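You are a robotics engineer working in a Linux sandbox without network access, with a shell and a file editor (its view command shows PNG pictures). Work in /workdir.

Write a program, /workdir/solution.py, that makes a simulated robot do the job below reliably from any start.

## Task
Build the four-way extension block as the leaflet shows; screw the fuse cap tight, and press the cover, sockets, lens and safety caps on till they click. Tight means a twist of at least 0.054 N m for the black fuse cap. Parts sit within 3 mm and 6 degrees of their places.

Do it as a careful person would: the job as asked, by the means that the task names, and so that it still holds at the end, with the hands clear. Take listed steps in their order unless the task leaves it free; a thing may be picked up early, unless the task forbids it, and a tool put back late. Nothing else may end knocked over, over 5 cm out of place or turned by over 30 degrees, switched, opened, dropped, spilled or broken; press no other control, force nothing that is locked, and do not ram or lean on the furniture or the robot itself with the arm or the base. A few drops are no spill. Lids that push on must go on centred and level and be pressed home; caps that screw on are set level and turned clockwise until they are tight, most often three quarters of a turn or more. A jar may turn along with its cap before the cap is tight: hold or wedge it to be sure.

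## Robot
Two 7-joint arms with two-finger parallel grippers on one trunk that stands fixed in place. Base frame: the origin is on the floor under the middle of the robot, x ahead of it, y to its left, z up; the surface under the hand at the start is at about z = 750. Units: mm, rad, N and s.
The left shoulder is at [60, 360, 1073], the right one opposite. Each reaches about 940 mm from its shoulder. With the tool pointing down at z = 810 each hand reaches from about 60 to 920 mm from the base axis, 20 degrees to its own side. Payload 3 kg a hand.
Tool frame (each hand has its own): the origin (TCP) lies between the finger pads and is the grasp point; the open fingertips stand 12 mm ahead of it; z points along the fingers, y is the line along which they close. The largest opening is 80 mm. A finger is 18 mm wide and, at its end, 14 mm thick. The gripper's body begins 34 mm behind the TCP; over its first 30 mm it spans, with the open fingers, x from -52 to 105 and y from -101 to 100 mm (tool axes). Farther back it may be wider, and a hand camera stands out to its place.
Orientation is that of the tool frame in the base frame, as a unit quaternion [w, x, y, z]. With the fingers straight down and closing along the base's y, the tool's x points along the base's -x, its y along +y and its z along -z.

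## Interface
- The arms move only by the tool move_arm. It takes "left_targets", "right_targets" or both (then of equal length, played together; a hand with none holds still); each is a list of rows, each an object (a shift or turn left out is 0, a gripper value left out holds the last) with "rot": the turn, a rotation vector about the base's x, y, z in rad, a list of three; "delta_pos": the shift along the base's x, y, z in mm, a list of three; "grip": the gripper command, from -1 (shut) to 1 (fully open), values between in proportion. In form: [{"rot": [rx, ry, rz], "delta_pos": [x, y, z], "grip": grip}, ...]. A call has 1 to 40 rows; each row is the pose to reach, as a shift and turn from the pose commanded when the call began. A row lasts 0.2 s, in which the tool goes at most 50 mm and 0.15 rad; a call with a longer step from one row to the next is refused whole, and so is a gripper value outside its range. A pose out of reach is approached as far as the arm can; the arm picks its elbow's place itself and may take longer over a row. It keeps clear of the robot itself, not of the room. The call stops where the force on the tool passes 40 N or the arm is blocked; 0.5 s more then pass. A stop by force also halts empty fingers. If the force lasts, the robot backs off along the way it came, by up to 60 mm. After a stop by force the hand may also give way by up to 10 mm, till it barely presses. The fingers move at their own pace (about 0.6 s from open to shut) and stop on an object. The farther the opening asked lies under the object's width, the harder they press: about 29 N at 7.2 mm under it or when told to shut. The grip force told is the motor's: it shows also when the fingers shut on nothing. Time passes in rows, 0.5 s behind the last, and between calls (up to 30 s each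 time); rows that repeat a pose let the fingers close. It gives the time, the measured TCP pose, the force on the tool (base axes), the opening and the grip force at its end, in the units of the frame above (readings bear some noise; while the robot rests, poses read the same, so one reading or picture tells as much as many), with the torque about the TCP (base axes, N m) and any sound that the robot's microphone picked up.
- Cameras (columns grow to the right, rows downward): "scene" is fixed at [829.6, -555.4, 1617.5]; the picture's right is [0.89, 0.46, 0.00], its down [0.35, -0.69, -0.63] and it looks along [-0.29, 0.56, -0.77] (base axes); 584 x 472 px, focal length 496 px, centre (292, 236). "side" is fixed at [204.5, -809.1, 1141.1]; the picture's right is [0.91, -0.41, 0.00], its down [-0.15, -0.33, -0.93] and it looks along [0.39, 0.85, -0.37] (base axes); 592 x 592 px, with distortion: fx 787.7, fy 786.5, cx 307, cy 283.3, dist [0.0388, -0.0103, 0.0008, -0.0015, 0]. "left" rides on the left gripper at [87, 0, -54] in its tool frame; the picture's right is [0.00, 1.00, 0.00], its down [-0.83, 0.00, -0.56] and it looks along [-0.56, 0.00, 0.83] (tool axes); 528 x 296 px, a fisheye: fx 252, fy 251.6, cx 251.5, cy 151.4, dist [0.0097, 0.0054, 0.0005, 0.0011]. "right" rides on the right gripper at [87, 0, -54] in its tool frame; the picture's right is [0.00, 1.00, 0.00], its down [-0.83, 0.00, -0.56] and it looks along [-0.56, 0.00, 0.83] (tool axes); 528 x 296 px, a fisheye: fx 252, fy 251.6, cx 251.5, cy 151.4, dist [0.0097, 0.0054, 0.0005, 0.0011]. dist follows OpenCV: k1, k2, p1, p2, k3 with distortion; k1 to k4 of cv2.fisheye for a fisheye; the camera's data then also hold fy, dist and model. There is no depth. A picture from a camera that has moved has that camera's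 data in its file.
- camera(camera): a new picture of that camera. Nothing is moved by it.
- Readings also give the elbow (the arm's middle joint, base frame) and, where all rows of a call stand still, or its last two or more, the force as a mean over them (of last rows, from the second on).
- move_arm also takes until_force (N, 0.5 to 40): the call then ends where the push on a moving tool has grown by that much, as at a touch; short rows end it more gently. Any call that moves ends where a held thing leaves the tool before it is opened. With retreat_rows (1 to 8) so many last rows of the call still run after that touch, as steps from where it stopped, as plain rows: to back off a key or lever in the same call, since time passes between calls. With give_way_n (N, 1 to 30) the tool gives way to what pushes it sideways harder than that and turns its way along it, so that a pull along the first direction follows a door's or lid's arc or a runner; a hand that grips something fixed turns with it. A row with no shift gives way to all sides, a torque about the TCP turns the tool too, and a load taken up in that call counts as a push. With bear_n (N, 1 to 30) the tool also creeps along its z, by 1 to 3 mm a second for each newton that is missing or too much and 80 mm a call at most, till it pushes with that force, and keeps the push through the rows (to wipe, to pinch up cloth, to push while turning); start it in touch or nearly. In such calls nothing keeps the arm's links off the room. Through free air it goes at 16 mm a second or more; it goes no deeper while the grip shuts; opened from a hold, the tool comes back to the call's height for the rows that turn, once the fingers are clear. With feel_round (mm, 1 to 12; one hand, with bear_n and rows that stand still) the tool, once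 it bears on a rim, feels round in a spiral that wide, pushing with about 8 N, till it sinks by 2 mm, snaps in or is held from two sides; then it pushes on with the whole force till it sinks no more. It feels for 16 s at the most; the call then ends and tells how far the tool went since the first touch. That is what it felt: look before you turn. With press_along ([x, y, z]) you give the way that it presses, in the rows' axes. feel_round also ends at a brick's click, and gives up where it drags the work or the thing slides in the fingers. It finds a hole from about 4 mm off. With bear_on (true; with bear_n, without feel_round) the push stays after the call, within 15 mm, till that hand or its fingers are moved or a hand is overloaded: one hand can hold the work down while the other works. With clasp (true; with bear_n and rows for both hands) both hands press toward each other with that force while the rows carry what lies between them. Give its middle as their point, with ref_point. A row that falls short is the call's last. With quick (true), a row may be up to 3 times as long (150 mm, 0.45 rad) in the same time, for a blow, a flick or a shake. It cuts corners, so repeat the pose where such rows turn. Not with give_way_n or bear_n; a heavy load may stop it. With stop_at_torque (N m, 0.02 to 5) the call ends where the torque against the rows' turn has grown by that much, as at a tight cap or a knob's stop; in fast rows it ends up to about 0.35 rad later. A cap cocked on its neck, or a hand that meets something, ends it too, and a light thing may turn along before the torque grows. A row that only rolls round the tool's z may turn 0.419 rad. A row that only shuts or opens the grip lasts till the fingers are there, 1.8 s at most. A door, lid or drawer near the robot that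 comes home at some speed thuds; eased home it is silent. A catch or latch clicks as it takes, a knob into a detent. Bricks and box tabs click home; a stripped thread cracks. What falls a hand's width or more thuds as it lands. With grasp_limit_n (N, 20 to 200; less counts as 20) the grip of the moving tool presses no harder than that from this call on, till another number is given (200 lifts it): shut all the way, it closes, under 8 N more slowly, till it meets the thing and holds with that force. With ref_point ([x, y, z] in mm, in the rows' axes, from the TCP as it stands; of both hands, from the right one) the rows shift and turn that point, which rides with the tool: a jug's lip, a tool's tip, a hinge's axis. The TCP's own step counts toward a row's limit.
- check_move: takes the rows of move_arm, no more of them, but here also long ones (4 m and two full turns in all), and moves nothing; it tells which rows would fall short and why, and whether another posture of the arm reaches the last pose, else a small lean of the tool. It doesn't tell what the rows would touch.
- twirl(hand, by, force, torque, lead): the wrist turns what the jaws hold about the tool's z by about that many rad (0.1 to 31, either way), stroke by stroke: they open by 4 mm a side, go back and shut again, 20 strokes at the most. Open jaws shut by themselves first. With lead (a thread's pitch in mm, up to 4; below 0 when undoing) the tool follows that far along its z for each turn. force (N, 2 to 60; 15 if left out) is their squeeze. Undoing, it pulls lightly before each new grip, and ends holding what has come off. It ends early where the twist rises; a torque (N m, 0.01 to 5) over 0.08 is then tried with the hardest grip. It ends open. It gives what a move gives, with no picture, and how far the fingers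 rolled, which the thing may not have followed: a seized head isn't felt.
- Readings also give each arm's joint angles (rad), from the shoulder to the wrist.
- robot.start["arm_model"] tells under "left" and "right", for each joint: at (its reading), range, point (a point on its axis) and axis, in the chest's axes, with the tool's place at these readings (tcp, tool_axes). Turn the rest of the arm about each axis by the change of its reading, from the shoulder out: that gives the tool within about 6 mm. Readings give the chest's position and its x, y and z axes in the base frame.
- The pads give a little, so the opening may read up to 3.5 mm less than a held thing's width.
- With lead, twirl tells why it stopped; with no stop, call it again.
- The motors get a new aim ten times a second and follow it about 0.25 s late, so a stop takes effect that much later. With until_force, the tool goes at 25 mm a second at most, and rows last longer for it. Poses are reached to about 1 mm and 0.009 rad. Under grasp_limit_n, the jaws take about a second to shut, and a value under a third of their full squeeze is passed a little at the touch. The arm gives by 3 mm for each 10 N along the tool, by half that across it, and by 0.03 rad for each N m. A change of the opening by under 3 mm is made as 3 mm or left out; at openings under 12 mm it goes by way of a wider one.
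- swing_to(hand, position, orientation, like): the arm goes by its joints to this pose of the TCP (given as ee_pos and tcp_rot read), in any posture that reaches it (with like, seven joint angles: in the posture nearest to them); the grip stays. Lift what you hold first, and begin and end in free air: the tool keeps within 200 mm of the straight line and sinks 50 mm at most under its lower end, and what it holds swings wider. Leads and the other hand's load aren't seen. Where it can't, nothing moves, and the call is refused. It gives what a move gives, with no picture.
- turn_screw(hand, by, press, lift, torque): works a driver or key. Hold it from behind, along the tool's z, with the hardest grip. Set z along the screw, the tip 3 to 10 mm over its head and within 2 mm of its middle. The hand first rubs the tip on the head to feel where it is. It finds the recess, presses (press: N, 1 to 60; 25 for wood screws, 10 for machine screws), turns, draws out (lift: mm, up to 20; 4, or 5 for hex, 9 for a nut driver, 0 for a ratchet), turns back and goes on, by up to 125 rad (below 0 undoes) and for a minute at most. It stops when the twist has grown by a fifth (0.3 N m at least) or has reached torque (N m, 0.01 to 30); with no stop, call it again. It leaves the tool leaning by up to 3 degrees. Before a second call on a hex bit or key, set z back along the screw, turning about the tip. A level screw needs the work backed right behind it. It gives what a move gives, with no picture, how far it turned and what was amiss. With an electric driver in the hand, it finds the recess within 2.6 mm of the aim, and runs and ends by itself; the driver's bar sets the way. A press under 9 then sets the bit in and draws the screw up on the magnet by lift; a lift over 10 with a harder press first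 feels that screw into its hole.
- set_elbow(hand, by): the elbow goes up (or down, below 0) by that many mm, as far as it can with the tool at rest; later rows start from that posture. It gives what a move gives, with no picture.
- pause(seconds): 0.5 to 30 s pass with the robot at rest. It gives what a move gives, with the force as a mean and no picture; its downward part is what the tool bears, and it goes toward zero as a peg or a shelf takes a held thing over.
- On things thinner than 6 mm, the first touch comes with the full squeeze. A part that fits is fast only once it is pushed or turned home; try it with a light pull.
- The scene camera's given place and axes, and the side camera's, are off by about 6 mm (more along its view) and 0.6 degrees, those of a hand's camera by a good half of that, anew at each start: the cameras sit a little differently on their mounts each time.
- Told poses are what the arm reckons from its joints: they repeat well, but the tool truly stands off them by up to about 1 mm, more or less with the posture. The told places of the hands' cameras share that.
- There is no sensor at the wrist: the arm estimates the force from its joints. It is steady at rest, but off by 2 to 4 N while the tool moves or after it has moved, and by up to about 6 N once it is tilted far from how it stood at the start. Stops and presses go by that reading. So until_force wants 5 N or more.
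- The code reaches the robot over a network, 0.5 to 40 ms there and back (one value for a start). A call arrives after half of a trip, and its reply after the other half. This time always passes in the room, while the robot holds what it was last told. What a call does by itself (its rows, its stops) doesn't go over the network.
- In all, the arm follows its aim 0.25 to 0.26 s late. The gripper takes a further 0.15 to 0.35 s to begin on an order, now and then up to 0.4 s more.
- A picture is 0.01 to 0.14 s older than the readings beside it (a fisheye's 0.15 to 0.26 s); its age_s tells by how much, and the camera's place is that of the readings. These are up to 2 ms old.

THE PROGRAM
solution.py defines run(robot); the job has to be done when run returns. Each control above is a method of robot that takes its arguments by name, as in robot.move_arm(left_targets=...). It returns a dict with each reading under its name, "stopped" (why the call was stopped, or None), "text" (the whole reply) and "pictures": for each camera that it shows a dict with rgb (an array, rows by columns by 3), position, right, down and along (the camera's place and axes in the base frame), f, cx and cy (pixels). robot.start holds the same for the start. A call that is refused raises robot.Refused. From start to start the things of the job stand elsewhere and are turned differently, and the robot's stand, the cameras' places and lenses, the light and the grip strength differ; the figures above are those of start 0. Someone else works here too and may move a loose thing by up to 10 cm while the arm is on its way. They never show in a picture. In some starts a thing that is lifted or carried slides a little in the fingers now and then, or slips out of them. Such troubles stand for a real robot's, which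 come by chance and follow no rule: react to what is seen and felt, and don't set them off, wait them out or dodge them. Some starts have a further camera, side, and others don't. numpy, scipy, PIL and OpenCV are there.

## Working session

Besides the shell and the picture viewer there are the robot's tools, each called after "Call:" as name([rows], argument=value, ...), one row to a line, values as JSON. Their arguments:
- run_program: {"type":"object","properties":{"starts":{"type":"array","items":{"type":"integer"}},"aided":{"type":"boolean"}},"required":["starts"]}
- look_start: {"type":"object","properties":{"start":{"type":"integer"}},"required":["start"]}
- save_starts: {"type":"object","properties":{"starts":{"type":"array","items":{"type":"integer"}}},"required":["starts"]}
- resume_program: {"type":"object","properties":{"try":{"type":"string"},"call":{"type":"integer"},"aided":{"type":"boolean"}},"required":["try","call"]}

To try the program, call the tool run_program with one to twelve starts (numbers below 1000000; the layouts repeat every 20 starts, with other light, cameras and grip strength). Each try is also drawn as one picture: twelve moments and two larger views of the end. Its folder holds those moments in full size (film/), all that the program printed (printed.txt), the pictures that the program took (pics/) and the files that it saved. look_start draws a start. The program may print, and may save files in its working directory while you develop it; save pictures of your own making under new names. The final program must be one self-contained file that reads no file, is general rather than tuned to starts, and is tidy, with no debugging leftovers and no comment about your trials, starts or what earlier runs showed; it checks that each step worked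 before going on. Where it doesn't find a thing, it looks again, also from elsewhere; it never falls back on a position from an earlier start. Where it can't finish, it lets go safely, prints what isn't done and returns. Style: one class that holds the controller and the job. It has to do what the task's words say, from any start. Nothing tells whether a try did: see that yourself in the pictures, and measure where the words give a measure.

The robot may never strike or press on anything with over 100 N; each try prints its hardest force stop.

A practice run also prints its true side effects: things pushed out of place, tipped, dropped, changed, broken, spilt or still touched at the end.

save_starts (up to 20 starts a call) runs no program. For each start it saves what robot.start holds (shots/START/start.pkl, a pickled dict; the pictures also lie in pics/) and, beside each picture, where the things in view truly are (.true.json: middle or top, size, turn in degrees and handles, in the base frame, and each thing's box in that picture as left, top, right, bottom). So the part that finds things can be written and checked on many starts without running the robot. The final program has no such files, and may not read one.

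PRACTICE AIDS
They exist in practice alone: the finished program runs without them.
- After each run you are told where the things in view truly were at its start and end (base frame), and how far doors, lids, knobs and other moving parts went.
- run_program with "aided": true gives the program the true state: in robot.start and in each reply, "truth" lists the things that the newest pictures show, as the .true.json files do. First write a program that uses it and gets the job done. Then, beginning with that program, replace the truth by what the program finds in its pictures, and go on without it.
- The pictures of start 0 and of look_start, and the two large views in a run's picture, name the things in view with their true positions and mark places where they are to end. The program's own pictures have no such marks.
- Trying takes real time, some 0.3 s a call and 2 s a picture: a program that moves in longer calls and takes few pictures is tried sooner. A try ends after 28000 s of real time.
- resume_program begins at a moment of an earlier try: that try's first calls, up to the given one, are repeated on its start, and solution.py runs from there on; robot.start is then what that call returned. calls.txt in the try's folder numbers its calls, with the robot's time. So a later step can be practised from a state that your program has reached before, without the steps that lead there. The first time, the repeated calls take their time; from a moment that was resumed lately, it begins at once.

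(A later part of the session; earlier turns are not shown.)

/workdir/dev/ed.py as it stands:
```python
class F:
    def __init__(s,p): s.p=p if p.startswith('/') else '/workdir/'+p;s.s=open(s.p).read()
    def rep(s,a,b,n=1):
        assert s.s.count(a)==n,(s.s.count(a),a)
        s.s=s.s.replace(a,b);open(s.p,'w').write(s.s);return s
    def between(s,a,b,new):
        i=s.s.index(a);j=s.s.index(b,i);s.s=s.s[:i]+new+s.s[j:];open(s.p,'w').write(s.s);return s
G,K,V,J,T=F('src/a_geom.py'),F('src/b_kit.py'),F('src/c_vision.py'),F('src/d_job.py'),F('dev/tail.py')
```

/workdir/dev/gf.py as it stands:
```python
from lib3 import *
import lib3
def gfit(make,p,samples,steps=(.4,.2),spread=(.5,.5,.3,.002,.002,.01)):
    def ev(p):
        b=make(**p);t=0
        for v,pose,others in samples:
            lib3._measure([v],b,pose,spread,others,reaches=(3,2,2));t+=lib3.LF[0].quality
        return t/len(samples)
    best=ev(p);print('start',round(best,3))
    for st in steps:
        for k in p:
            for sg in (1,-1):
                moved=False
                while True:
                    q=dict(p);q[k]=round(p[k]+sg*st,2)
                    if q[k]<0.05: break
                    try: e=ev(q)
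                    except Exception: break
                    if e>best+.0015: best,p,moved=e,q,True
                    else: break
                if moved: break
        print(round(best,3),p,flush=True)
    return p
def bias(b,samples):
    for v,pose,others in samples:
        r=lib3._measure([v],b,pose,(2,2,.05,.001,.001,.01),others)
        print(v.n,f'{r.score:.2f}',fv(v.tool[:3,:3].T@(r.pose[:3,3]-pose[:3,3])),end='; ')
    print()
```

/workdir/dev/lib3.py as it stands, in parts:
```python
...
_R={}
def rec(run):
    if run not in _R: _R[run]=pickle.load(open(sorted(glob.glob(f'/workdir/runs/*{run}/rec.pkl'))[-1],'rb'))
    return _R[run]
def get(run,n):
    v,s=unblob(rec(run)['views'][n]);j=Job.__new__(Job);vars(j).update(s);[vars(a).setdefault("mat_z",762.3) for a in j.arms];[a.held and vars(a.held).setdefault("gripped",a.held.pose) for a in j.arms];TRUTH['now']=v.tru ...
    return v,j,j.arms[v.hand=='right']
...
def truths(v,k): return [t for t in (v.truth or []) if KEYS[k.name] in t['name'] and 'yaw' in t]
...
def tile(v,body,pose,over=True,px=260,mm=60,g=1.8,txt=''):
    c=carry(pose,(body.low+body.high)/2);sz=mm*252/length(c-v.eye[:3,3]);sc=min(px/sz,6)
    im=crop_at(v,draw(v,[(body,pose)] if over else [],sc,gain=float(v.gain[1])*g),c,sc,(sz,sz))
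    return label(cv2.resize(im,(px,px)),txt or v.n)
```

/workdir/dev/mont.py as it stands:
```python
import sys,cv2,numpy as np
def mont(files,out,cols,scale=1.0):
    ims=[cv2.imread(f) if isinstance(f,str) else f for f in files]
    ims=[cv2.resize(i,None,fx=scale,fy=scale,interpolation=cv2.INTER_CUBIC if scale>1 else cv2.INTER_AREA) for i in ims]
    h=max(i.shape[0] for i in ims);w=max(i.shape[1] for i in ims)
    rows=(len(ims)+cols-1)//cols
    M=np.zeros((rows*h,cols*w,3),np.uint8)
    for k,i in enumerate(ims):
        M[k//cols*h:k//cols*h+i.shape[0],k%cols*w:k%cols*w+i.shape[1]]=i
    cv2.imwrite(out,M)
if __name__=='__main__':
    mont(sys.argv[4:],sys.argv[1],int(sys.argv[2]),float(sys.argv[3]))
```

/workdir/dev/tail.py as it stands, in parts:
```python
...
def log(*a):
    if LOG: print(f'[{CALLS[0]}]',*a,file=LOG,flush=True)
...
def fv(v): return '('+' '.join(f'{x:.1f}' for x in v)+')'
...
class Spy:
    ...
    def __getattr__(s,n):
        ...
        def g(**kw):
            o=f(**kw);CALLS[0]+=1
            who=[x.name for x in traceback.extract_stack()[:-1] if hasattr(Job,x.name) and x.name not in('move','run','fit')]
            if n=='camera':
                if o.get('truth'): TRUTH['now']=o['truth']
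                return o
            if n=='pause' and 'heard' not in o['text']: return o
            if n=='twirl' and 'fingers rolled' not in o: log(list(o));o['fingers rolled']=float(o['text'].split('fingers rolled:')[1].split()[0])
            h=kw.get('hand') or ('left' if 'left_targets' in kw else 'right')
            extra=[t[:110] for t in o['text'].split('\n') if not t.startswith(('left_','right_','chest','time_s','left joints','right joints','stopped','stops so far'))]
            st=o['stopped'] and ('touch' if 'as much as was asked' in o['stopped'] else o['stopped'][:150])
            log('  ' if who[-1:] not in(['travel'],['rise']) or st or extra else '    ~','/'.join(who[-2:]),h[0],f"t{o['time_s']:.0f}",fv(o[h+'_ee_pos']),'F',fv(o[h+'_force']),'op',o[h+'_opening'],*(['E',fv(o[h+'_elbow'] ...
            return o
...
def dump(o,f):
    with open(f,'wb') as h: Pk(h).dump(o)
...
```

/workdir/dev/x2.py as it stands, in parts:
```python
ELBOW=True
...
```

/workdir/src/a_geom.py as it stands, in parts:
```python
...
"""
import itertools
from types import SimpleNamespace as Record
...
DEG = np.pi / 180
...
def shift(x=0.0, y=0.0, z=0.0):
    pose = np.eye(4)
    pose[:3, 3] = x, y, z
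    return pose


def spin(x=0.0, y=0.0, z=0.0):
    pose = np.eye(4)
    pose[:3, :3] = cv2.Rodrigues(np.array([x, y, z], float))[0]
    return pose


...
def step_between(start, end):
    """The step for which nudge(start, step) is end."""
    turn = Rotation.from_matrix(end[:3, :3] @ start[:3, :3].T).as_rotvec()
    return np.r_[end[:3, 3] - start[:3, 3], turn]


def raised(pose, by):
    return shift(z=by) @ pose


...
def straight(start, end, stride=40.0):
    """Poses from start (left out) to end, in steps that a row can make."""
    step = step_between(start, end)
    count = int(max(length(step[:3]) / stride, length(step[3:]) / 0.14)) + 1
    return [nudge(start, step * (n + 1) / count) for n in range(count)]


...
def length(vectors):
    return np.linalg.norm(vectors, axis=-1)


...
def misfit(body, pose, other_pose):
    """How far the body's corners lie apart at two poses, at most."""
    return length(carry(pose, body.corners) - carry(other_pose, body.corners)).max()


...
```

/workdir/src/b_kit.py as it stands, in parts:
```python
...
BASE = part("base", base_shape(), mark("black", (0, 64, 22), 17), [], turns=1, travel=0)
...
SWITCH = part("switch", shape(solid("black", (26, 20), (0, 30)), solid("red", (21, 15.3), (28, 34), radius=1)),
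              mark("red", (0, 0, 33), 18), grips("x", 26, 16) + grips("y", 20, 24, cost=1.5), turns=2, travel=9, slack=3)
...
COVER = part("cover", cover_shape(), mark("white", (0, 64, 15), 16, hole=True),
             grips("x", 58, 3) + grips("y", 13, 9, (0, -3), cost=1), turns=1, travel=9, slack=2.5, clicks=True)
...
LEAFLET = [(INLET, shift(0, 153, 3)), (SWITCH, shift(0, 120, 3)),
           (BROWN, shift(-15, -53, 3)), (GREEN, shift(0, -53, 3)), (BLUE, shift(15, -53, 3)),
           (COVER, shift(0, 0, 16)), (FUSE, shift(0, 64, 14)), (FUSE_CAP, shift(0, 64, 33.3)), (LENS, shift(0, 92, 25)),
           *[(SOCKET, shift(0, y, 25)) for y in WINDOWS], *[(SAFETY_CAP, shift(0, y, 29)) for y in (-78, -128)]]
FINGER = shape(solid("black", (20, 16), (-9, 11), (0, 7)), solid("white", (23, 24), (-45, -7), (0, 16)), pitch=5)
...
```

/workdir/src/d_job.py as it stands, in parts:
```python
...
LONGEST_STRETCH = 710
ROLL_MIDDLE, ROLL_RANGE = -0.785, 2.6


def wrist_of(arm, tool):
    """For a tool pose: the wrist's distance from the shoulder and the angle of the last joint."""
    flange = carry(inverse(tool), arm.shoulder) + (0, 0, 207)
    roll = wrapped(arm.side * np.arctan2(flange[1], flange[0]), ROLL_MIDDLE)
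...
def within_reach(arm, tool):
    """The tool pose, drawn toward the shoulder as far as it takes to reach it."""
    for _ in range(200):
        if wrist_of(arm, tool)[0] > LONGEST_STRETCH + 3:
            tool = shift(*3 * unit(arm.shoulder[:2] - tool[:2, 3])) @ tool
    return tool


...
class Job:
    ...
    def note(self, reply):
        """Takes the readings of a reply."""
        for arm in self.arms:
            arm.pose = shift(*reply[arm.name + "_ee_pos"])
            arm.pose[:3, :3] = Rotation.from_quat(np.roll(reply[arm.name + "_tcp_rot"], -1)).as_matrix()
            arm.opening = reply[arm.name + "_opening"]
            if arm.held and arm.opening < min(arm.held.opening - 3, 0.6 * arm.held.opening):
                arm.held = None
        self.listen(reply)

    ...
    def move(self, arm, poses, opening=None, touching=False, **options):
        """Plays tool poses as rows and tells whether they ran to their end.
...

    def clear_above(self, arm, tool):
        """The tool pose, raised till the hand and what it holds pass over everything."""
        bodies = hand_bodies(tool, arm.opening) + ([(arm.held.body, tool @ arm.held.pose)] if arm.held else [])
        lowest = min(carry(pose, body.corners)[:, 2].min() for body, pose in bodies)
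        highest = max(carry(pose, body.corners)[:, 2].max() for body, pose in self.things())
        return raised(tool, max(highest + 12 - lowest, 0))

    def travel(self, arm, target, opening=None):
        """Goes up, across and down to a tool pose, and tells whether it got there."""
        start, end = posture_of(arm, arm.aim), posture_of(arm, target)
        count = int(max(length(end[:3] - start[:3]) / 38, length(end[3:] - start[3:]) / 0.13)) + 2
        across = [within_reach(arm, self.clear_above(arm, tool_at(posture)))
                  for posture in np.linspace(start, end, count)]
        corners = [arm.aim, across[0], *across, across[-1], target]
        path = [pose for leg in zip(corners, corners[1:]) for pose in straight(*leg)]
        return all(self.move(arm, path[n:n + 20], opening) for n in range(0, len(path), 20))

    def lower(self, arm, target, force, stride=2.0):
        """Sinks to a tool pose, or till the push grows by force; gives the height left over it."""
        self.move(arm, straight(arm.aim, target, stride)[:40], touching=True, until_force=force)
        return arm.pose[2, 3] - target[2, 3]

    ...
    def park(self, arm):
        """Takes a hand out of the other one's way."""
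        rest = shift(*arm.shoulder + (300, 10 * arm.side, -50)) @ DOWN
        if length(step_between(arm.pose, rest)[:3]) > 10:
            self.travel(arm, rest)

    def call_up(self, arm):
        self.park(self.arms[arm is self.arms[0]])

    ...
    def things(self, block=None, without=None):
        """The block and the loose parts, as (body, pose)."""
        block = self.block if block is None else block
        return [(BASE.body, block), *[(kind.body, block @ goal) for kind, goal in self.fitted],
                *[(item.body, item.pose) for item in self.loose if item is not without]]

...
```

```bash
cd /workdir && cat runs/012_start47/log.txt | sed 's/F ([^)]*) op [0-9.]* //' | cut -c1-330
```

```text
[1]     ~ travel l t3 (679.6 9.9 971.9) E (283.0 254.0 1287.0) [0.39, 0.6, 0.16, 1.46, -0.1, 1.08, 0.57]  
[3]     l t5 (679.7 10.0 972.4) E (263.1 218.1 1285.9) [0.68, 0.61, -0.22, 1.46, 0.15, 1.09, 0.43]  
[3] [0.69, 0.6, -0.25, 1.46, 0.2, 1.08, 0.51] (0.1 0.1 0.5|-0.3 0.1 0.0) 0.7
[4]     ~ travel l t7 (679.8 55.3 891.6) E (275.2 222.9 1277.0) [0.64, 0.65, -0.22, 1.62, 0.16, 0.89, 0.36]  
[6]     l t9 (679.8 55.2 891.6) E (275.2 222.9 1277.0) [0.64, 0.65, -0.22, 1.62, 0.16, 0.89, 0.36]  
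[6] [0.63, 0.65, -0.25, 1.62, 0.2, 0.89, 0.46] (0.0 -0.1 0.0|0.1 -0.0 0.0) 0.4
[7]     ~ travel l t12 (679.9 55.2 841.7) E (277.0 190.9 1248.9) [0.77, 0.76, -0.37, 1.61, 0.34, 0.84, 1.31]  
[9]     l t14 (679.8 55.4 841.4) E (290.0 217.1 1255.0) [0.61, 0.73, -0.18, 1.62, 0.16, 0.81, 1.41]  
[9] [0.63, 0.76, -0.25, 1.61, 0.2, 0.84, 1.5] (-0.1 0.2 -0.3|0.2 -0.0 -0.0) 0.5
[10]     ~ travel l t19 (680.0 55.7 841.9) E (318.0 274.1 1254.1) [0.25, 0.73, 0.24, 1.62, -0.22, 0.81, -0.61]  
[11]     ~ travel l t20 (679.8 54.8 842.0) E (322.1 283.9 1251.8) [0.19, 0.75, 0.31, 1.62, -0.28, 0.83, -0.95]  
[13]     l t23 (679.9 54.5 842.3) E (291.0 219.0 1255.1) [0.6, 0.73, -0.17, 1.62, 0.16, 0.81, -1.2]  
[13] [0.63, 0.75, -0.25, 1.62, 0.2, 0.83, -1.11] (0.1 -0.3 0.3|0.1 0.1 0.2) 0.8
[14]     ~ travel l t26 (680.3 55.2 872.4) E (298.1 253.8 1270.0) [0.39, 0.67, 0.07, 1.63, -0.06, 0.85, -2.39]  
[16]     l t28 (679.7 54.4 872.2) E (282.8 225.1 1269.0) [0.6, 0.67, -0.17, 1.62, 0.14, 0.85, -2.5]  
[16] [0.63, 0.67, -0.25, 1.63, 0.2, 0.85, -2.42] (-0.6 -0.8 -0.2|0.1 0.0 0.0) 0.6
[18]     l t34 (360.1 369.9 1022.4) E (-99.0 358.9 1359.1) [-0.02, -0.76, -0.02, 2.88, -0.01, 1.02, -0.02]  
[18] [0.0, -0.77, 0.0, 2.88, 0.0, 1.03, 0.0] (0.1 -0.1 -0.6|-0.1 0.0 0.1) 1.9
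[19]     ~ travel l t38 (729.8 79.8 911.8) E (318.0 276.1 1254.9) [0.26, 0.73, 0.18, 1.42, -0.14, 1.0, 0.47]  
[21]     l t40 (730.3 80.1 911.8) E (299.8 231.9 1254.0) [0.56, 0.73, -0.21, 1.42, 0.17, 1.01, 0.31]  
[21] [0.57, 0.73, -0.25, 1.42, 0.2, 1.0, 0.4] (0.5 0.3 0.0|-0.1 0.0 0.0) 0.8
[22]     ~ travel l t42 (730.2 300.3 911.9) E (291.9 308.0 1297.0) [0.31, 0.57, -0.26, 1.7, 0.18, 0.89, -0.02]  
[24]     l t44 (730.2 299.9 912.1) E (292.1 312.1 1297.0) [0.28, 0.56, -0.22, 1.7, 0.15, 0.89, 0.0]  
[24] [0.26, 0.57, -0.25, 1.7, 0.2, 0.89, 0.09] (0.0 -0.4 0.2|0.1 0.0 0.0) 0.4
[25]     ~ travel l t46 (819.4 370.0 850.2) E (363.8 340.8 1192.0) [0.11, 0.95, -0.19, 1.2, 0.18, 1.01, -0.1]  
[27]     l t48 (819.4 370.0 850.3) E (363.8 340.8 1192.0) [0.11, 0.95, -0.19, 1.2, 0.18, 1.01, -0.1]  
[27] [0.16, 0.95, -0.25, 1.2, 0.2, 1.01, -0.01] (0.0 0.0 0.1|-0.0 0.1 -0.0) 0.4
[28]     l t49 (819.4 370.0 850.2) E (363.8 340.8 1192.0) [0.11, 0.95, -0.19, 1.2, 0.18, 1.01, -0.1]  
[29]     ~ travel l t52 (440.0 300.1 911.4) E (83.1 367.9 1399.0) [0.33, -0.19, -0.19, 2.77, -0.06, 0.56, 0.2]  
[31]     l t54 (440.2 300.0 911.5) E (83.0 364.0 1399.1) [0.27, -0.19, -0.12, 2.76, -0.04, 0.56, 0.18]  
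[31] [0.33, -0.19, -0.25, 2.76, 0.2, 0.56, 0.16] (0.2 -0.1 0.1|0.0 0.0 0.0) 0.4
[32]     ~ travel l t57 (439.9 79.6 911.9) E (137.8 305.1 1385.0) [0.48, 0.04, 0.15, 2.49, -0.01, 0.61, 0.64]  
[34]     l t59 (439.9 79.8 912.0) E (136.0 302.0 1385.1) [0.79, 0.04, -0.15, 2.49, 0.01, 0.61, 0.63]  
[34] [0.81, 0.04, -0.25, 2.49, 0.2, 0.61, 0.64] (0.0 0.2 0.1|0.0 0.0 0.0) 0.8
[35]     ~ travel l t62 (680.0 80.1 879.9) E (280.0 194.9 1249.0) [0.72, 0.75, -0.28, 1.48, -0.18, 1.13, 0.59]  
[37]     l t64 (680.0 79.6 879.5) E (271.1 179.0 1244.0) [0.83, 0.78, -0.41, 1.48, -0.07, 1.13, 0.53]  
[37] [0.6, 0.75, -0.25, 1.48, 0.2, 1.13, 0.5] (0.0 -0.5 -0.4|-0.1 -0.1 -0.1) 0.6
[38]     ~ travel l t66 (680.2 80.4 880.7) E (286.2 271.0 1291.0) [0.38, 0.58, -0.01, 1.78, 0.6, 0.71, -0.08]  
[40]     l t68 (680.3 80.0 880.7) E (288.9 278.8 1291.1) [0.32, 0.58, 0.06, 1.79, 0.55, 0.69, -0.05]  
[40] [0.6, 0.58, -0.25, 1.78, 0.2, 0.71, 0.29] (0.1 -0.4 0.0|0.0 0.0 0.0) 0.4
[41]     ~ park/travel l t72 (359.6 370.3 1022.7) E (-99.1 377.0 1358.1) [0.06, -0.76, -0.1, 2.88, -0.08, 1.03, 0.03]  
[43]     l t74 (359.8 370.0 1022.7) E (-97.9 357.1 1359.1) [-0.02, -0.76, -0.01, 2.88, -0.01, 1.03, -0.03]  
[43] [0.14, -0.76, -0.25, 2.88, 0.2, 1.03, -0.04] (0.2 -0.3 0.0|0.0 0.1 0.0) 0.4
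[44]     ~ travel l t78 (729.7 79.4 912.0) E (317.8 275.9 1254.1) [0.26, 0.73, 0.18, 1.41, -0.14, 1.01, 0.47]  
[46]     l t80 (729.4 79.7 911.8) E (300.0 232.0 1254.1) [0.55, 0.74, -0.2, 1.41, 0.16, 1.02, 0.31]  
[46] [0.57, 0.73, -0.25, 1.42, 0.2, 1.01, 0.39] (-0.3 0.3 -0.2|0.1 0.2 -0.1) 0.8
[47]    park/travel l t84 (436.9 304.9 995.9) E (18.9 412.0 1393.1) [0.48, -0.43, -0.34, 2.7, -0.18, 0.86, 0.27] stopped in row 14 (left hand): the arm was blocked (forearm on something outside); the commanded pose is now the measured one ['the left forearm leant on something, up to 52 N']
[48]    travel l t87 (731.2 81.1 912.6) E (299.9 233.9 1255.0) [0.54, 0.73, -0.2, 1.42, 0.16, 1.01, 0.31]  ['the left forearm leant on something, up to 18 N']
[48] END cpu 2
```

```bash
cd /workdir && grep -n "out of reach" runs/010_start*/log.txt | cut -c1-300 | head; for s in 40 43 48 49 54; do echo "== $s"; grep -n "FAILED\|left the tool\|slid\|RELAY\|thud\|Stopped\|Trace" runs/010_start$s/log.txt | cut -c1-200; done; grep -h "twirl" runs/010_start40/log.txt | cut -c1-420 | head -8
```

```text
runs/010_start48/log.txt:564:[577]    line_up/travel r t1060 (740.8 -47.3 853.9) F (-0.1 0.8 2.1) op 11.1  ['right hand out of reach, approached as far as the arm can: row 8 (row 8: joint 1 at its end (1 is at the shoul']
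runs/010_start48/log.txt:567:[580]    line_up/travel r t1064 (740.8 -47.2 854.2) F (-0.1 1.5 0.9) op 11.1  ['right hand out of reach, approached as far as the arm can: row 3 (row 3: joint 1 at its end (1 is at the shoul']
runs/010_start48/log.txt:571:[583]    mount/insert r t1066 (740.7 -47.0 854.0) F (-0.1 1.6 0.9) op 11.1  ['right hand out of reach, approached as far as the arm can: row 1 (row 1: joint 1 at its end (1 is at the shoul']
== 40
95:[113]  MOUNT FAILED
143:[162]  MOUNT FAILED
191:[211]  MOUNT FAILED
== 43
75:[95]  TAKE FAILED 0.30
255:[270]  pinch right RELAY cost 3.7 w21 s0.60 (848.9 -220.7 780.0|1.8 -6.8 15.0) -> (653.4 -0.3 780.2|3.5 -6.1 30.0) T-err(-1.1 -0.7 0.5) yaw 0 Ttilt 0
== 48
49:[70]  TAKE FAILED 0.02
82:[103]  TAKE FAILED 0.37
87:[109]  TAKE FAILED 0.44
116:[137]  MOUNT FAILED
307:[325]  pinch right RELAY cost 5.0 w21 s0.33 (850.7 -69.8 782.0|0.0 -21.0 180.0) -> (654.1 -9.8 782.1|-10.5 18.2 29.9) T-err(0.7 0.2 0.9) yaw -0 Ttilt 0
357:[374]  pinch right RELAY cost 14.4 w13 s0.66 (850.3 -125.1 789.9|0.0 -14.0 180.0) -> (654.1 -9.8 783.9|-7.0 12.1 29.9) T-err(0.3 -0.1 0.3) yaw -0 Ttilt 0
489:[503]  pinch right RELAY cost 3.4 w42 s0.43 (767.0 -80.3 781.8|-0.0 0.0 -0.4) -> (653.9 -89.8 782.0|0.0 0.0 -0.1) T-err(-0.0 -0.3 0.3) yaw -0 Ttilt 0
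== 49
94:[112]  MOUNT FAILED
217:[234]  INSERT FAILED
244:[259]  INSERT FAILED
271:[284]  INSERT FAILED
279:[291]  MOUNT FAILED
== 54
238:[256]  pinch right RELAY cost 3.5 w21 s0.65 (798.9 -70.4 780.4|1.8 -6.8 15.0) -> (603.5 -10.7 780.6|3.5 -6.1 30.1) T-err(-1.1 -0.4 0.8) yaw -0 Ttilt 0
284:[300]  TAKE FAILED 0.47
[400]    screw_tight/twirl r t763 (579.8 113.8 812.0) F (-0.8 -1.0 2.1) op 31.9  ['fingers rolled: 17.802', 'strokes: 7']
[401]    screw_tight/twirl r t785 (580.5 113.0 811.1) F (-0.5 -0.9 0.1) op 31.9 the twist at the wrist rose to the torque asked for ['fingers rolled: 0.716', 'strokes: 2']
[402]    screw_tight/twirl r t796 (580.5 113.0 811.0) F (-1.0 2.1 -0.1) op 31.9 the twist at the wrist rose to the torque asked for ['fingers rolled: 0.0', 'strokes: 2']
```

```bash
cd /workdir && grep -c "time_s" runs/010_start4[039]/log.txt; cd dev && python3 - <<'E'
from ed import *
T.rep("""            if n=='twirl' and 'fingers rolled' not in o: log(list(o));o['fingers rolled']=float(o['text'].split('fingers rolled:')[1].split()[0])\n""","")
E
cd ..; grep -v "~" runs/010_start49/log.txt | sed -n '/===== brown/,/===== cover/p' | cut -c1-190 | grep -v "insert/rub" | head -150
```

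```text
runs/010_start40/log.txt:0
runs/010_start43/log.txt:0
runs/010_start49/log.txt:0
[161] ===== brown rail 2 cpu 96
[164]  confirm True 0.42 0.44 (527.2 402.5 762.7|0.0 0.0 -0.4)
[167]  settle 0.47>0.48 (524.3 405.0 768.7|-0.0 -0.0 -0.3)
[167]  pinch left final cost 0.5 w16 s0.51 (524.6 455.0 793.2|-0.0 -0.0 -0.3) -> (565.1 97.1 790.2|0.0 0.0 -0.2) T-err(-0.6 0.0 0.5) yaw -0 Ttilt 0
[169]    pinch/lower l t326 (525.0 455.7 793.1) F (1.0 -0.3 -0.9) op 24.8  
[170]    pinch/set_opening l t327 (524.7 455.2 793.2) F (0.6 -0.6 -1.2) op 15.2  
[174]  held 0.50>0.52 (0.3 -0.0 0.1|-0.0 0.0 0.0) T-err(-0.7 0.6 0.2) yaw -0 Ttilt 6
[174]  block 0.34<<0.68 (581.9 106.6 766.2|0.4 -6.6 -0.8) T-err(0.0 0.5 -0.6) yaw 0 Ttilt 6
[177]  held 0.63>0.64 (0.1 0.0 0.1|-0.1 0.0 0.0) T-err(-0.6 0.1 0.6) yaw 0 Ttilt 7
[177]  block 0.29<<0.64 (582.3 106.9 766.2|0.4 -6.6 -0.8) T-err(0.4 0.8 -0.5) yaw 0 Ttilt 6
[177]  seat (564.3 104.0 791.9)
[178]    mount/insert l t338 (564.5 104.3 804.5) F (-1.0 -1.7 -0.7) op 15.2  
[179]    insert/lower l t340 (564.8 104.1 802.1) F (-0.5 -2.0 -0.1) op 15.2 touch 
[181]    insert/lower l t342 (563.0 103.8 798.7) F (-2.1 -1.1 0.6) op 15.2 touch 
[190]    insert/lower l t353 (564.2 103.3 792.6) F (-0.7 -0.3 -0.1) op 15.2 touch 
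[191]    mount/release l t353 (564.4 103.3 792.7) F (-2.5 0.6 0.3) op 15.2  
[192]    release/set_opening l t355 (565.5 102.5 792.5) F (0.3 -1.0 -0.1) op 23.2  
[195]  block 0.30<<0.70 (582.4 106.4 766.3|0.4 -6.6 -1.0) T-err(0.5 0.3 -0.5) yaw 0 Ttilt 6
[195]  inspect 0.52>0.52 (0.1 -0.5 0.1|-0.0 -0.0 0.1) misfit 0.6 T-err(-0.1 -5.9 -1.5) yaw 1 Ttilt 6
[195] ===== green rail 3 cpu 102
[198]  confirm True 0.50 0.50 (574.8 405.1 768.7|0.0 -0.0 -0.4)
[201]  settle 0.53>0.53 (574.9 405.2 768.6|-0.0 -0.0 -0.3)
[201]  pinch left final cost 0.5 w16 s0.55 (574.8 405.2 793.1|-0.0 -0.0 -0.3) -> (579.9 47.1 790.2|0.0 0.0 -0.2) T-err(-0.2 0.2 0.4) yaw -0 Ttilt 0
[203]    pinch/lower l t373 (574.9 405.1 793.2) F (0.1 -1.4 0.2) op 24.8  
[204]    pinch/set_opening l t374 (574.9 405.2 793.1) F (0.1 -1.4 0.4) op 15.2  
[208]  held 0.55>0.55 (-0.2 0.1 -0.0|0.2 -0.0 -0.1) T-err(0.5 0.3 0.5) yaw -1 Ttilt 7
[208]  block 0.27<<0.71 (582.6 106.7 766.2|0.3 -6.4 -1.0) T-err(0.8 0.6 -0.5) yaw 0 Ttilt 6
[211]  held 0.63>0.64 (-0.3 0.1 -0.0|0.1 -0.0 -0.1) T-err(-0.4 0.6 0.7) yaw -1 Ttilt 6
[211]  block 0.31<<0.60 (583.0 112.9 766.2|0.5 -6.7 -0.9) T-err(1.1 6.8 -0.6) yaw 0 Ttilt 6
[211]  seat (578.9 59.6 792.9)
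[212]    mount/insert l t385 (578.9 59.4 805.6) F (-0.4 -1.9 -1.5) op 15.2  
[213]    insert/lower l t386 (578.8 59.5 802.8) F (-0.6 -1.5 -0.1) op 15.2 touch 
[215]    insert/lower l t389 (578.0 59.7 797.6) F (-0.3 -1.1 0.2) op 15.2 touch 
[234]  INSERT FAILED
[237]  held 0.25>0.25 (-0.1 0.5 0.0|0.0 -0.0 -0.0) T-err(-0.3 0.7 -0.2) yaw -1 Ttilt 7
[237]  block 0.51>0.66 (581.6 112.6 762.3|0.0 0.0 -0.5) T-err(1.6 9.6 -1.3) yaw -1 Ttilt 0
[237]  seat (581.0 59.0 789.8)
[238]    mount/insert l t414 (580.6 58.7 802.2) F (-0.8 -0.9 -0.6) op 15.2  
[239]    insert/lower l t416 (581.1 59.2 794.8) F (0.7 -0.7 0.4) op 15.2 touch 
[259]  INSERT FAILED
[262]  held 0.25>0.25 (0.1 0.6 -0.1|0.0 -0.0 -0.0) T-err(-0.4 0.9 -0.1) yaw -1 Ttilt 3
[262]  block 0.51>0.65 (581.1 112.6 762.4|0.0 -0.0 -0.6) T-err(1.1 11.6 -1.3) yaw -1 Ttilt 0
[262]  seat (580.8 59.0 789.8)
[263]    mount/insert l t443 (581.2 59.1 801.2) F (0.1 -0.6 -0.7) op 15.2  
[264]    insert/lower l t445 (581.0 59.0 794.8) F (0.0 -0.8 0.0) op 15.2 touch 
[284]  INSERT FAILED
[287]  held 0.24>0.24 (-0.4 0.6 -0.0|-0.0 -0.0 0.0) T-err(-0.2 0.3 -0.6) yaw -1 Ttilt 3
[287]  block 0.27<<0.38 (578.5 105.7 763.9|0.3 -0.5 -0.4) T-err(-1.7 3.6 0.2) yaw -0 Ttilt 0
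[288]    set_down/lower l t475 (572.6 400.9 800.0) F (2.1 -0.3 -0.7) op 15.2 touch 
[289]    set_down/release l t476 (572.9 400.6 800.8) F (2.2 -0.9 -0.5) op 15.2  
[290]    release/set_opening l t477 (572.9 400.5 800.8) F (1.3 -1.8 -0.1) op 23.2  
[291]  MOUNT FAILED
[294]  confirm True 0.38 0.38 (575.8 401.1 768.6|-0.0 -0.0 -0.6)
[297]  settle 0.40>0.56 (577.0 400.2 768.8|0.0 0.0 -1.3)
[297]  pinch left final cost 0.5 w16 s0.51 (577.1 400.1 793.3|0.0 0.0 -1.3) -> (579.9 47.1 790.2|0.0 0.0 -0.2) T-err(3.1 0.1 -3.4) yaw -2 Ttilt 3
[299]    pinch/lower l t493 (576.6 400.0 793.2) F (1.0 -1.0 0.0) op 25.0  
[300]    pinch/set_opening l t494 (576.7 400.0 793.3) F (1.6 -1.2 0.0) op 15.4  
[304]  held 0.37>0.38 (0.0 -0.3 -0.1|-0.0 0.0 0.0) T-err(2.8 0.1 -3.4) yaw -2 Ttilt 2
[304]  block 0.64>0.66 (580.6 102.9 762.7|-0.0 -0.0 -0.6) T-err(0.6 0.9 -0.9) yaw -1 Ttilt 0
[307]  held 0.26>0.30 (-0.4 0.1 -0.0|-0.0 -0.0 0.0) T-err(3.6 0.4 -3.5) yaw -1 Ttilt 2
[307]  block 0.64>0.67 (580.9 103.2 762.7|0.0 -0.0 -0.7) T-err(0.9 1.2 -0.9) yaw -1 Ttilt 0
[307]  seat (579.5 50.1 790.1)
[308]    mount/insert l t505 (579.6 50.2 802.4) F (-0.2 -1.1 -0.9) op 15.2  
[309]    insert/lower l t507 (580.0 50.1 795.6) F (0.4 -0.1 0.9) op 15.2 touch 
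[317]    insert/lower l t516 (581.0 50.5 795.0) F (-0.6 0.1 -0.4) op 15.2 touch 
[319]    insert/lower l t518 (582.2 49.6 787.5) F (4.1 -1.1 1.6) op 15.2  
[320]    mount/release l t519 (582.3 49.7 787.3) F (0.8 -1.0 0.7) op 15.2  
[321]    release/set_opening l t520 (582.3 49.7 787.3) F (-0.2 -1.2 0.8) op 23.2  
[324]  block 0.67>0.70 (580.6 103.3 762.9|0.0 -0.0 -0.6) T-err(0.6 1.3 -0.7) yaw -1 Ttilt 0
[324]  inspect 0.64>0.66 (-0.6 -0.4 0.2|0.0 -0.0 -0.0) misfit 0.7 T-err(0.9 -1.9 -0.5) yaw -0 Ttilt 0
[324] ===== blue rail 4 cpu 115
[327]  confirm True 0.50 0.50 (625.2 405.1 768.7|0.0 -0.0 -0.4)
[330]  settle 0.54>0.54 (625.2 405.2 768.7|0.0 -0.0 -0.4)
[330]  pinch left final cost 0.5 w16 s0.58 (625.0 355.2 793.2|0.0 -0.0 -0.3) -> (594.8 -3.0 790.2|0.0 0.0 -0.2) T-err(0.2 0.2 0.5) yaw -0 Ttilt 0
[332]    pinch/lower l t538 (625.3 355.0 793.0) F (0.3 0.3 -0.5) op 25.2  
[333]    pinch/set_opening l t539 (625.1 355.1 792.9) F (0.8 0.0 -0.4) op 15.2  
[337]  held 0.66>0.67 (0.4 0.2 0.0|0.0 -0.0 -0.0) T-err(-0.1 0.2 0.2) yaw -0 Ttilt 0
[337]  block 0.68>0.71 (580.6 102.9 763.0|0.0 -0.0 -0.5) T-err(0.6 0.9 -0.7) yaw -0 Ttilt 0
[340]  held 0.61>0.62 (0.5 0.2 0.0|0.0 0.0 -0.0) T-err(-0.3 0.9 0.9) yaw -0 Ttilt 0
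[340]  block 0.64>0.67 (580.8 103.2 763.1|0.0 -0.0 -0.5) T-err(0.8 1.2 -0.5) yaw -0 Ttilt 0
[340]  seat (595.5 -0.1 790.3)
[341]    mount/insert l t550 (595.9 -0.1 802.3) F (1.0 -1.4 0.1) op 15.2  
[342]    insert/lower l t552 (596.0 -0.5 790.5) F (0.6 -0.4 0.4) op 15.2 touch 
[343]    mount/release l t553 (596.0 -0.5 790.5) F (0.5 -0.2 0.5) op 15.2  
[344]    release/set_opening l t554 (596.0 -0.5 790.5) F (0.4 -0.3 0.5) op 23.2  
[347]  block 0.70>0.74 (581.4 103.0 763.0|0.0 0.0 -0.5) T-err(1.4 1.0 -0.6) yaw -0 Ttilt 0
[347]  inspect 0.66>0.70 (0.3 -0.1 0.1|0.0 -0.0 -0.2) misfit 0.6 T-err(-1.1 -2.0 -0.5) yaw -0 Ttilt 0
[347] ===== cover 5 cpu 121
```

```bash
cd /workdir/dev && python3 - <<'E'
from ed import *
J.rep('''ROLL_MIDDLE, ROLL_RANGE = -0.785, 2.6
''','''ROLL_MIDDLE, ROLL_RANGE = -0.785, 2.6
PARKED = [0, -0.76, 0, 2.88, 0, 1.02, 0]
# The joints' shares in a swivel of the elbow, and the third joint's angle that keeps it a little inward.
SWIVEL = np.array([-0.8, 0, 1, 0, -0.85, 0, -0.45])
TUCKED = -0.32
''')
J.rep('''            arm.opening = reply[arm.name + "_opening"]
''','''            arm.opening, arm.joints = reply[arm.name + "_opening"], np.array(reply[arm.name + "_joint angles"])
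''')
J.between('''        corners = [arm.aim, across[0]''','''    def lower(''','''        corners = [arm.aim, *across]
        path = [pose for leg in zip(corners, corners[1:]) for pose in straight(*leg)]
        for n in range(0, len(path), 10):
            if not self.move(arm, path[n:n + 10], opening):
                return False
            if abs(arm.joints[2] - TUCKED) > 0.25:
                self.swing(arm, arm.aim, arm.joints + (TUCKED - arm.joints[2]) * SWIVEL)
        return misfit(FINGER, path[-1], target) < 0.5 or self.move(arm, straight(arm.aim, target), opening)

''')
J.rep('''    def clear_above(self''','''    def swing(self, arm, tool, joints):
        """Goes by the joints to a tool pose, in the posture nearest to the given one."""
        orientation = np.roll(Rotation.from_matrix(tool[:3, :3]).as_quat(), 1)
        with contextlib.suppress(self.robot.Refused):
            self.note(self.robot.swing_to(hand=arm.name, position=tool[:3, 3].tolist(),
                                          orientation=orientation.tolist(), like=list(map(float, joints))))
            arm.aim = arm.pose

    def clear_above(self''')
J.between('''        if length(step_between(arm.pose, rest)''','''    def call_up''','''        if misfit(FINGER, arm.pose, rest) > 10:
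            self.travel(arm, within_reach(arm, raised(self.clear_above(arm, arm.aim), 30)))
            self.swing(arm, rest, PARKED)
        if misfit(FINGER, arm.pose, rest) > 10 and not self.travel(arm, rest):
            raise RuntimeError(f"the {arm.name} arm is blocked")

''')
G.rep("import itertools","import contextlib\nimport itertools")
T.rep("""            o=f(**kw);CALLS[0]+=1
""","""            try: o=f(**kw)
            except s.Refused as e: log('REFUSED',n,str(e)[:200]);raise
            CALLS[0]+=1
""")
T.rep("who[-1:] not in(['travel'],['rise'])","who[-1:] not in(['travel'],['rise'],['swing'])")
T.rep("*(['E',fv(o[h+'_elbow']),np.round(o[h+'_joint angles'],2).tolist()] if ELBOW else [])","*(['E',fv(o[h+'_elbow']),np.round(o[h+'_joint angles'],2).tolist()] if ELBOW else [f\"E{o[h+'_elbow'][1]:.0f}\"])")
E
cd ..; for s in 41 50 56 40 48; do echo == $s; grep -v "~" runs/010_start$s/log.txt | sed -n '/===== switch/,/===== brown/p' | grep "confirm\|settle\|pinch l\|pinch r\|held\|inspect" | head -7| cut -c1-190; done
```

```text
== 41
[91]  confirm True 0.32 0.33 (749.5 534.2 762.7|0.0 0.0 -119.0)
[94]  settle 0.39>0.40 (750.1 535.0 762.8|-0.0 0.0 -117.5)
[94]  pinch left final cost 0.7 w26 s0.44 (750.0 535.0 790.8|0.0 0.0 -27.4) -> (630.0 220.4 793.8|0.0 -0.0 -89.9) T-err(-1.0 2.0 0.8) yaw 1 Ttilt 0
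[101]  held 0.28<<0.51 (-2.8 -0.0 0.1|0.0 -0.0 -0.0) T-err(1.1 -0.5 0.9) yaw -0 Ttilt 0
[104]  held 0.50>0.50 (0.0 -0.0 0.0|0.0 0.0 -0.0) T-err(0.5 -1.2 0.7) yaw -0 Ttilt 0
[111]  inspect 0.40<<0.72 (-0.3 -1.9 -4.2|4.6 0.2 0.1) misfit 6.8 T-err(-0.0 -0.6 0.8) yaw 0 Ttilt 0
[140]  confirm True 0.50 0.50 (632.4 219.3 762.7|0.0 -0.0 -6.7)
== 50
[90]  confirm True 0.32 0.32 (665.2 378.8 762.3|0.0 0.0 17.1)
[93]  settle 0.32>0.39 (664.9 379.1 762.4|-0.0 0.0 -159.5)
[93]  pinch left final cost 0.6 w26 s0.35 (664.9 379.0 790.4|0.0 0.0 -69.0) -> (580.1 70.2 793.3|0.0 0.0 -90.1) T-err(0.9 -0.0 0.4) yaw 4 Ttilt 0
[100]  held 0.47>0.59 (-1.6 0.2 -0.0|-0.0 -0.0 0.0) T-err(0.2 -0.9 -0.3) yaw 1 Ttilt 1
[103]  held 0.47>0.56 (-1.6 0.2 -0.0|-0.0 -0.0 0.0) T-err(0.3 -0.9 -0.1) yaw 1 Ttilt 1
[110]  inspect 0.39<<0.67 (1.0 -1.8 -4.6|5.0 -1.7 -0.4) misfit 7.3 T-err(0.1 -0.8 0.3) yaw 1 Ttilt 0
[139]  confirm True 0.43 0.55 (583.1 68.0 762.3|-0.0 -0.0 179.6)
== 56
[90]  confirm True 0.36 0.36 (746.3 425.7 762.0|-0.0 -0.0 -179.4)
[93]  settle 0.37>0.43 (745.9 425.9 762.0|-0.0 0.0 -2.5)
[93]  pinch left final cost 0.7 w26 s0.43 (745.8 426.1 790.0|-0.0 0.0 86.4) -> (629.7 270.0 793.0|0.0 0.0 -89.9) T-err(0.8 1.1 0.0) yaw -4 Ttilt 0
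[101]  held 0.30<<0.54 (-1.9 -0.3 3.7|-0.0 -0.0 -0.0) T-err(-0.3 -2.8 -1.7) yaw 0 Ttilt 0
[104]  held 0.51>0.52 (-0.1 -0.1 -0.0|-0.0 0.0 0.0) T-err(-0.1 -3.0 -1.6) yaw -0 Ttilt 0
[111]  inspect 0.36<<0.65 (-0.1 -0.2 -4.1|6.3 0.1 -0.2) misfit 6.5 T-err(-0.3 -1.0 -0.0) yaw 0 Ttilt 0
[114]  confirm True 0.54 0.54 (631.1 272.3 760.9|6.3 0.1 -1.0)
== 40
[93]  confirm True 0.35 0.35 (696.8 323.5 762.4|0.0 0.0 0.4)
[96]  settle 0.32>0.36 (696.5 324.1 762.4|-0.0 0.0 -175.2)
[96]  pinch left final cost 0.7 w26 s0.36 (696.5 324.0 790.4|0.0 -0.0 -84.4) -> (580.0 169.9 793.4|0.0 -0.0 -89.9) T-err(1.5 -1.0 0.4) yaw 6 Ttilt 0
[103]  held 0.51>0.51 (-1.2 0.2 -0.0|-0.0 -0.0 0.0) T-err(0.2 -2.1 0.8) yaw 1 Ttilt 0
[106]  held 0.50>0.52 (-1.1 0.2 -0.0|-0.0 0.0 0.0) T-err(0.5 -2.2 0.2) yaw 1 Ttilt 0
[113]  inspect 0.38<<0.65 (-0.5 -3.2 -4.9|4.2 0.4 -1.3) misfit 8.1 T-err(1.0 -1.1 0.4) yaw 1 Ttilt 0
[142]  confirm True 0.48 0.48 (580.8 168.7 762.4|-0.0 0.0 179.2)
== 48
[100]  confirm False 0.25 0.27 (844.7 425.5 762.5|0.0 -0.0 11.7)
[106]  confirm False 0.27 0.27 (845.4 424.6 762.5|-0.0 -0.0 175.4)
[112]  confirm True 0.28 0.35 (845.8 426.1 762.5|0.0 0.0 0.7)
[115]  settle 0.35>0.41 (845.8 426.0 762.4|-0.0 0.0 0.0)
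[115]  pinch left final cost 1.2 w26 s0.39 (845.9 425.8 790.4|-0.0 0.0 88.2) -> (730.7 270.0 793.5|0.0 0.0 -90.1) T-err(0.9 0.8 0.4) yaw -2 Ttilt 0
[123]  held 0.34<<0.52 (-2.1 -0.2 2.7|0.0 0.0 0.0) T-err(0.2 -4.0 -1.7) yaw 0 Ttilt 0
[126]  held 0.51>0.51 (0.0 0.2 -0.0|0.0 0.0 0.0) T-err(0.6 -4.2 -2.3) yaw 0 Ttilt 0
```

```bash
cd /workdir/dev && cat > samp.py <<'E'
from gf import *
RUNS=sorted(x.split('/')[-2] for x in glob.glob('/workdir/runs/010_*/rec.pkl'))
def tpose2(t,k):
    return shift(*t['centre'][:2],t['foot_top_z'][0]+.3)@spin(z=(t['yaw']+90)*DEG)
def samples(k,runs=RUNS,near=190,per=5):
    """views with a level part of kind k near the camera: (v,pose,others,tag)"""
    out=[]
    for r in runs:
        R=rec(r);got=set()
        for n in sorted(R['views']):
            v,j,arm=get(r,n)
            if 'calibrate' in v.who or 'find_block' in v.who or len(j.fitted)>=len(LEAFLET) or LEAFLET[len(j.fitted)][0] is not k or 'survey' in v.who: continue
            T=[t for t in truths(v,k) if t['tilt']==0 and length(np.array(t['centre'])-v.eye[:3,3])<near]
            if not T: continue
            t=min(T,key=lambda t:length(np.array(t['centre'])-v.tool[:3,3]))
            tag='held' if arm.held else 'insp' if 'inspect' in v.who else 'first' if arm.opening>75 else 'second'
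            if tag in got: continue
            got.add(tag);p=tpose2(t,k)
            v.run=r[-2:];v.tag=tag
            out.append((v,p,[o for o in j.things(arm.block) if length(o[1][:3,3]-p[:3,3])>12 or o[0] is BASE.body or o[0] is COVER.body]))
        _R.clear()
    return out
from lib3 import _R
E
cat > t1.py <<'E'
from samp import *
S=samples(SWITCH);dump(S,'/workdir/tmp/S_switch.pkl');print(len(S))
ims=[]
for v,p,o in S[:8]: ims+=[tile(v,SWITCH.body,p,False,px=300,mm=55,g=2.5,txt=v.run+v.tag),tile(v,SWITCH.body,p,px=300,mm=55,g=2.5)]
mont(ims,'/workdir/tmp/m.png',4)
E
export OMP_NUM_THREADS=1; time python3 t1.py
```

```text
36
real	0m5.434s
user	0m4.547s
sys	0m0.641s
```

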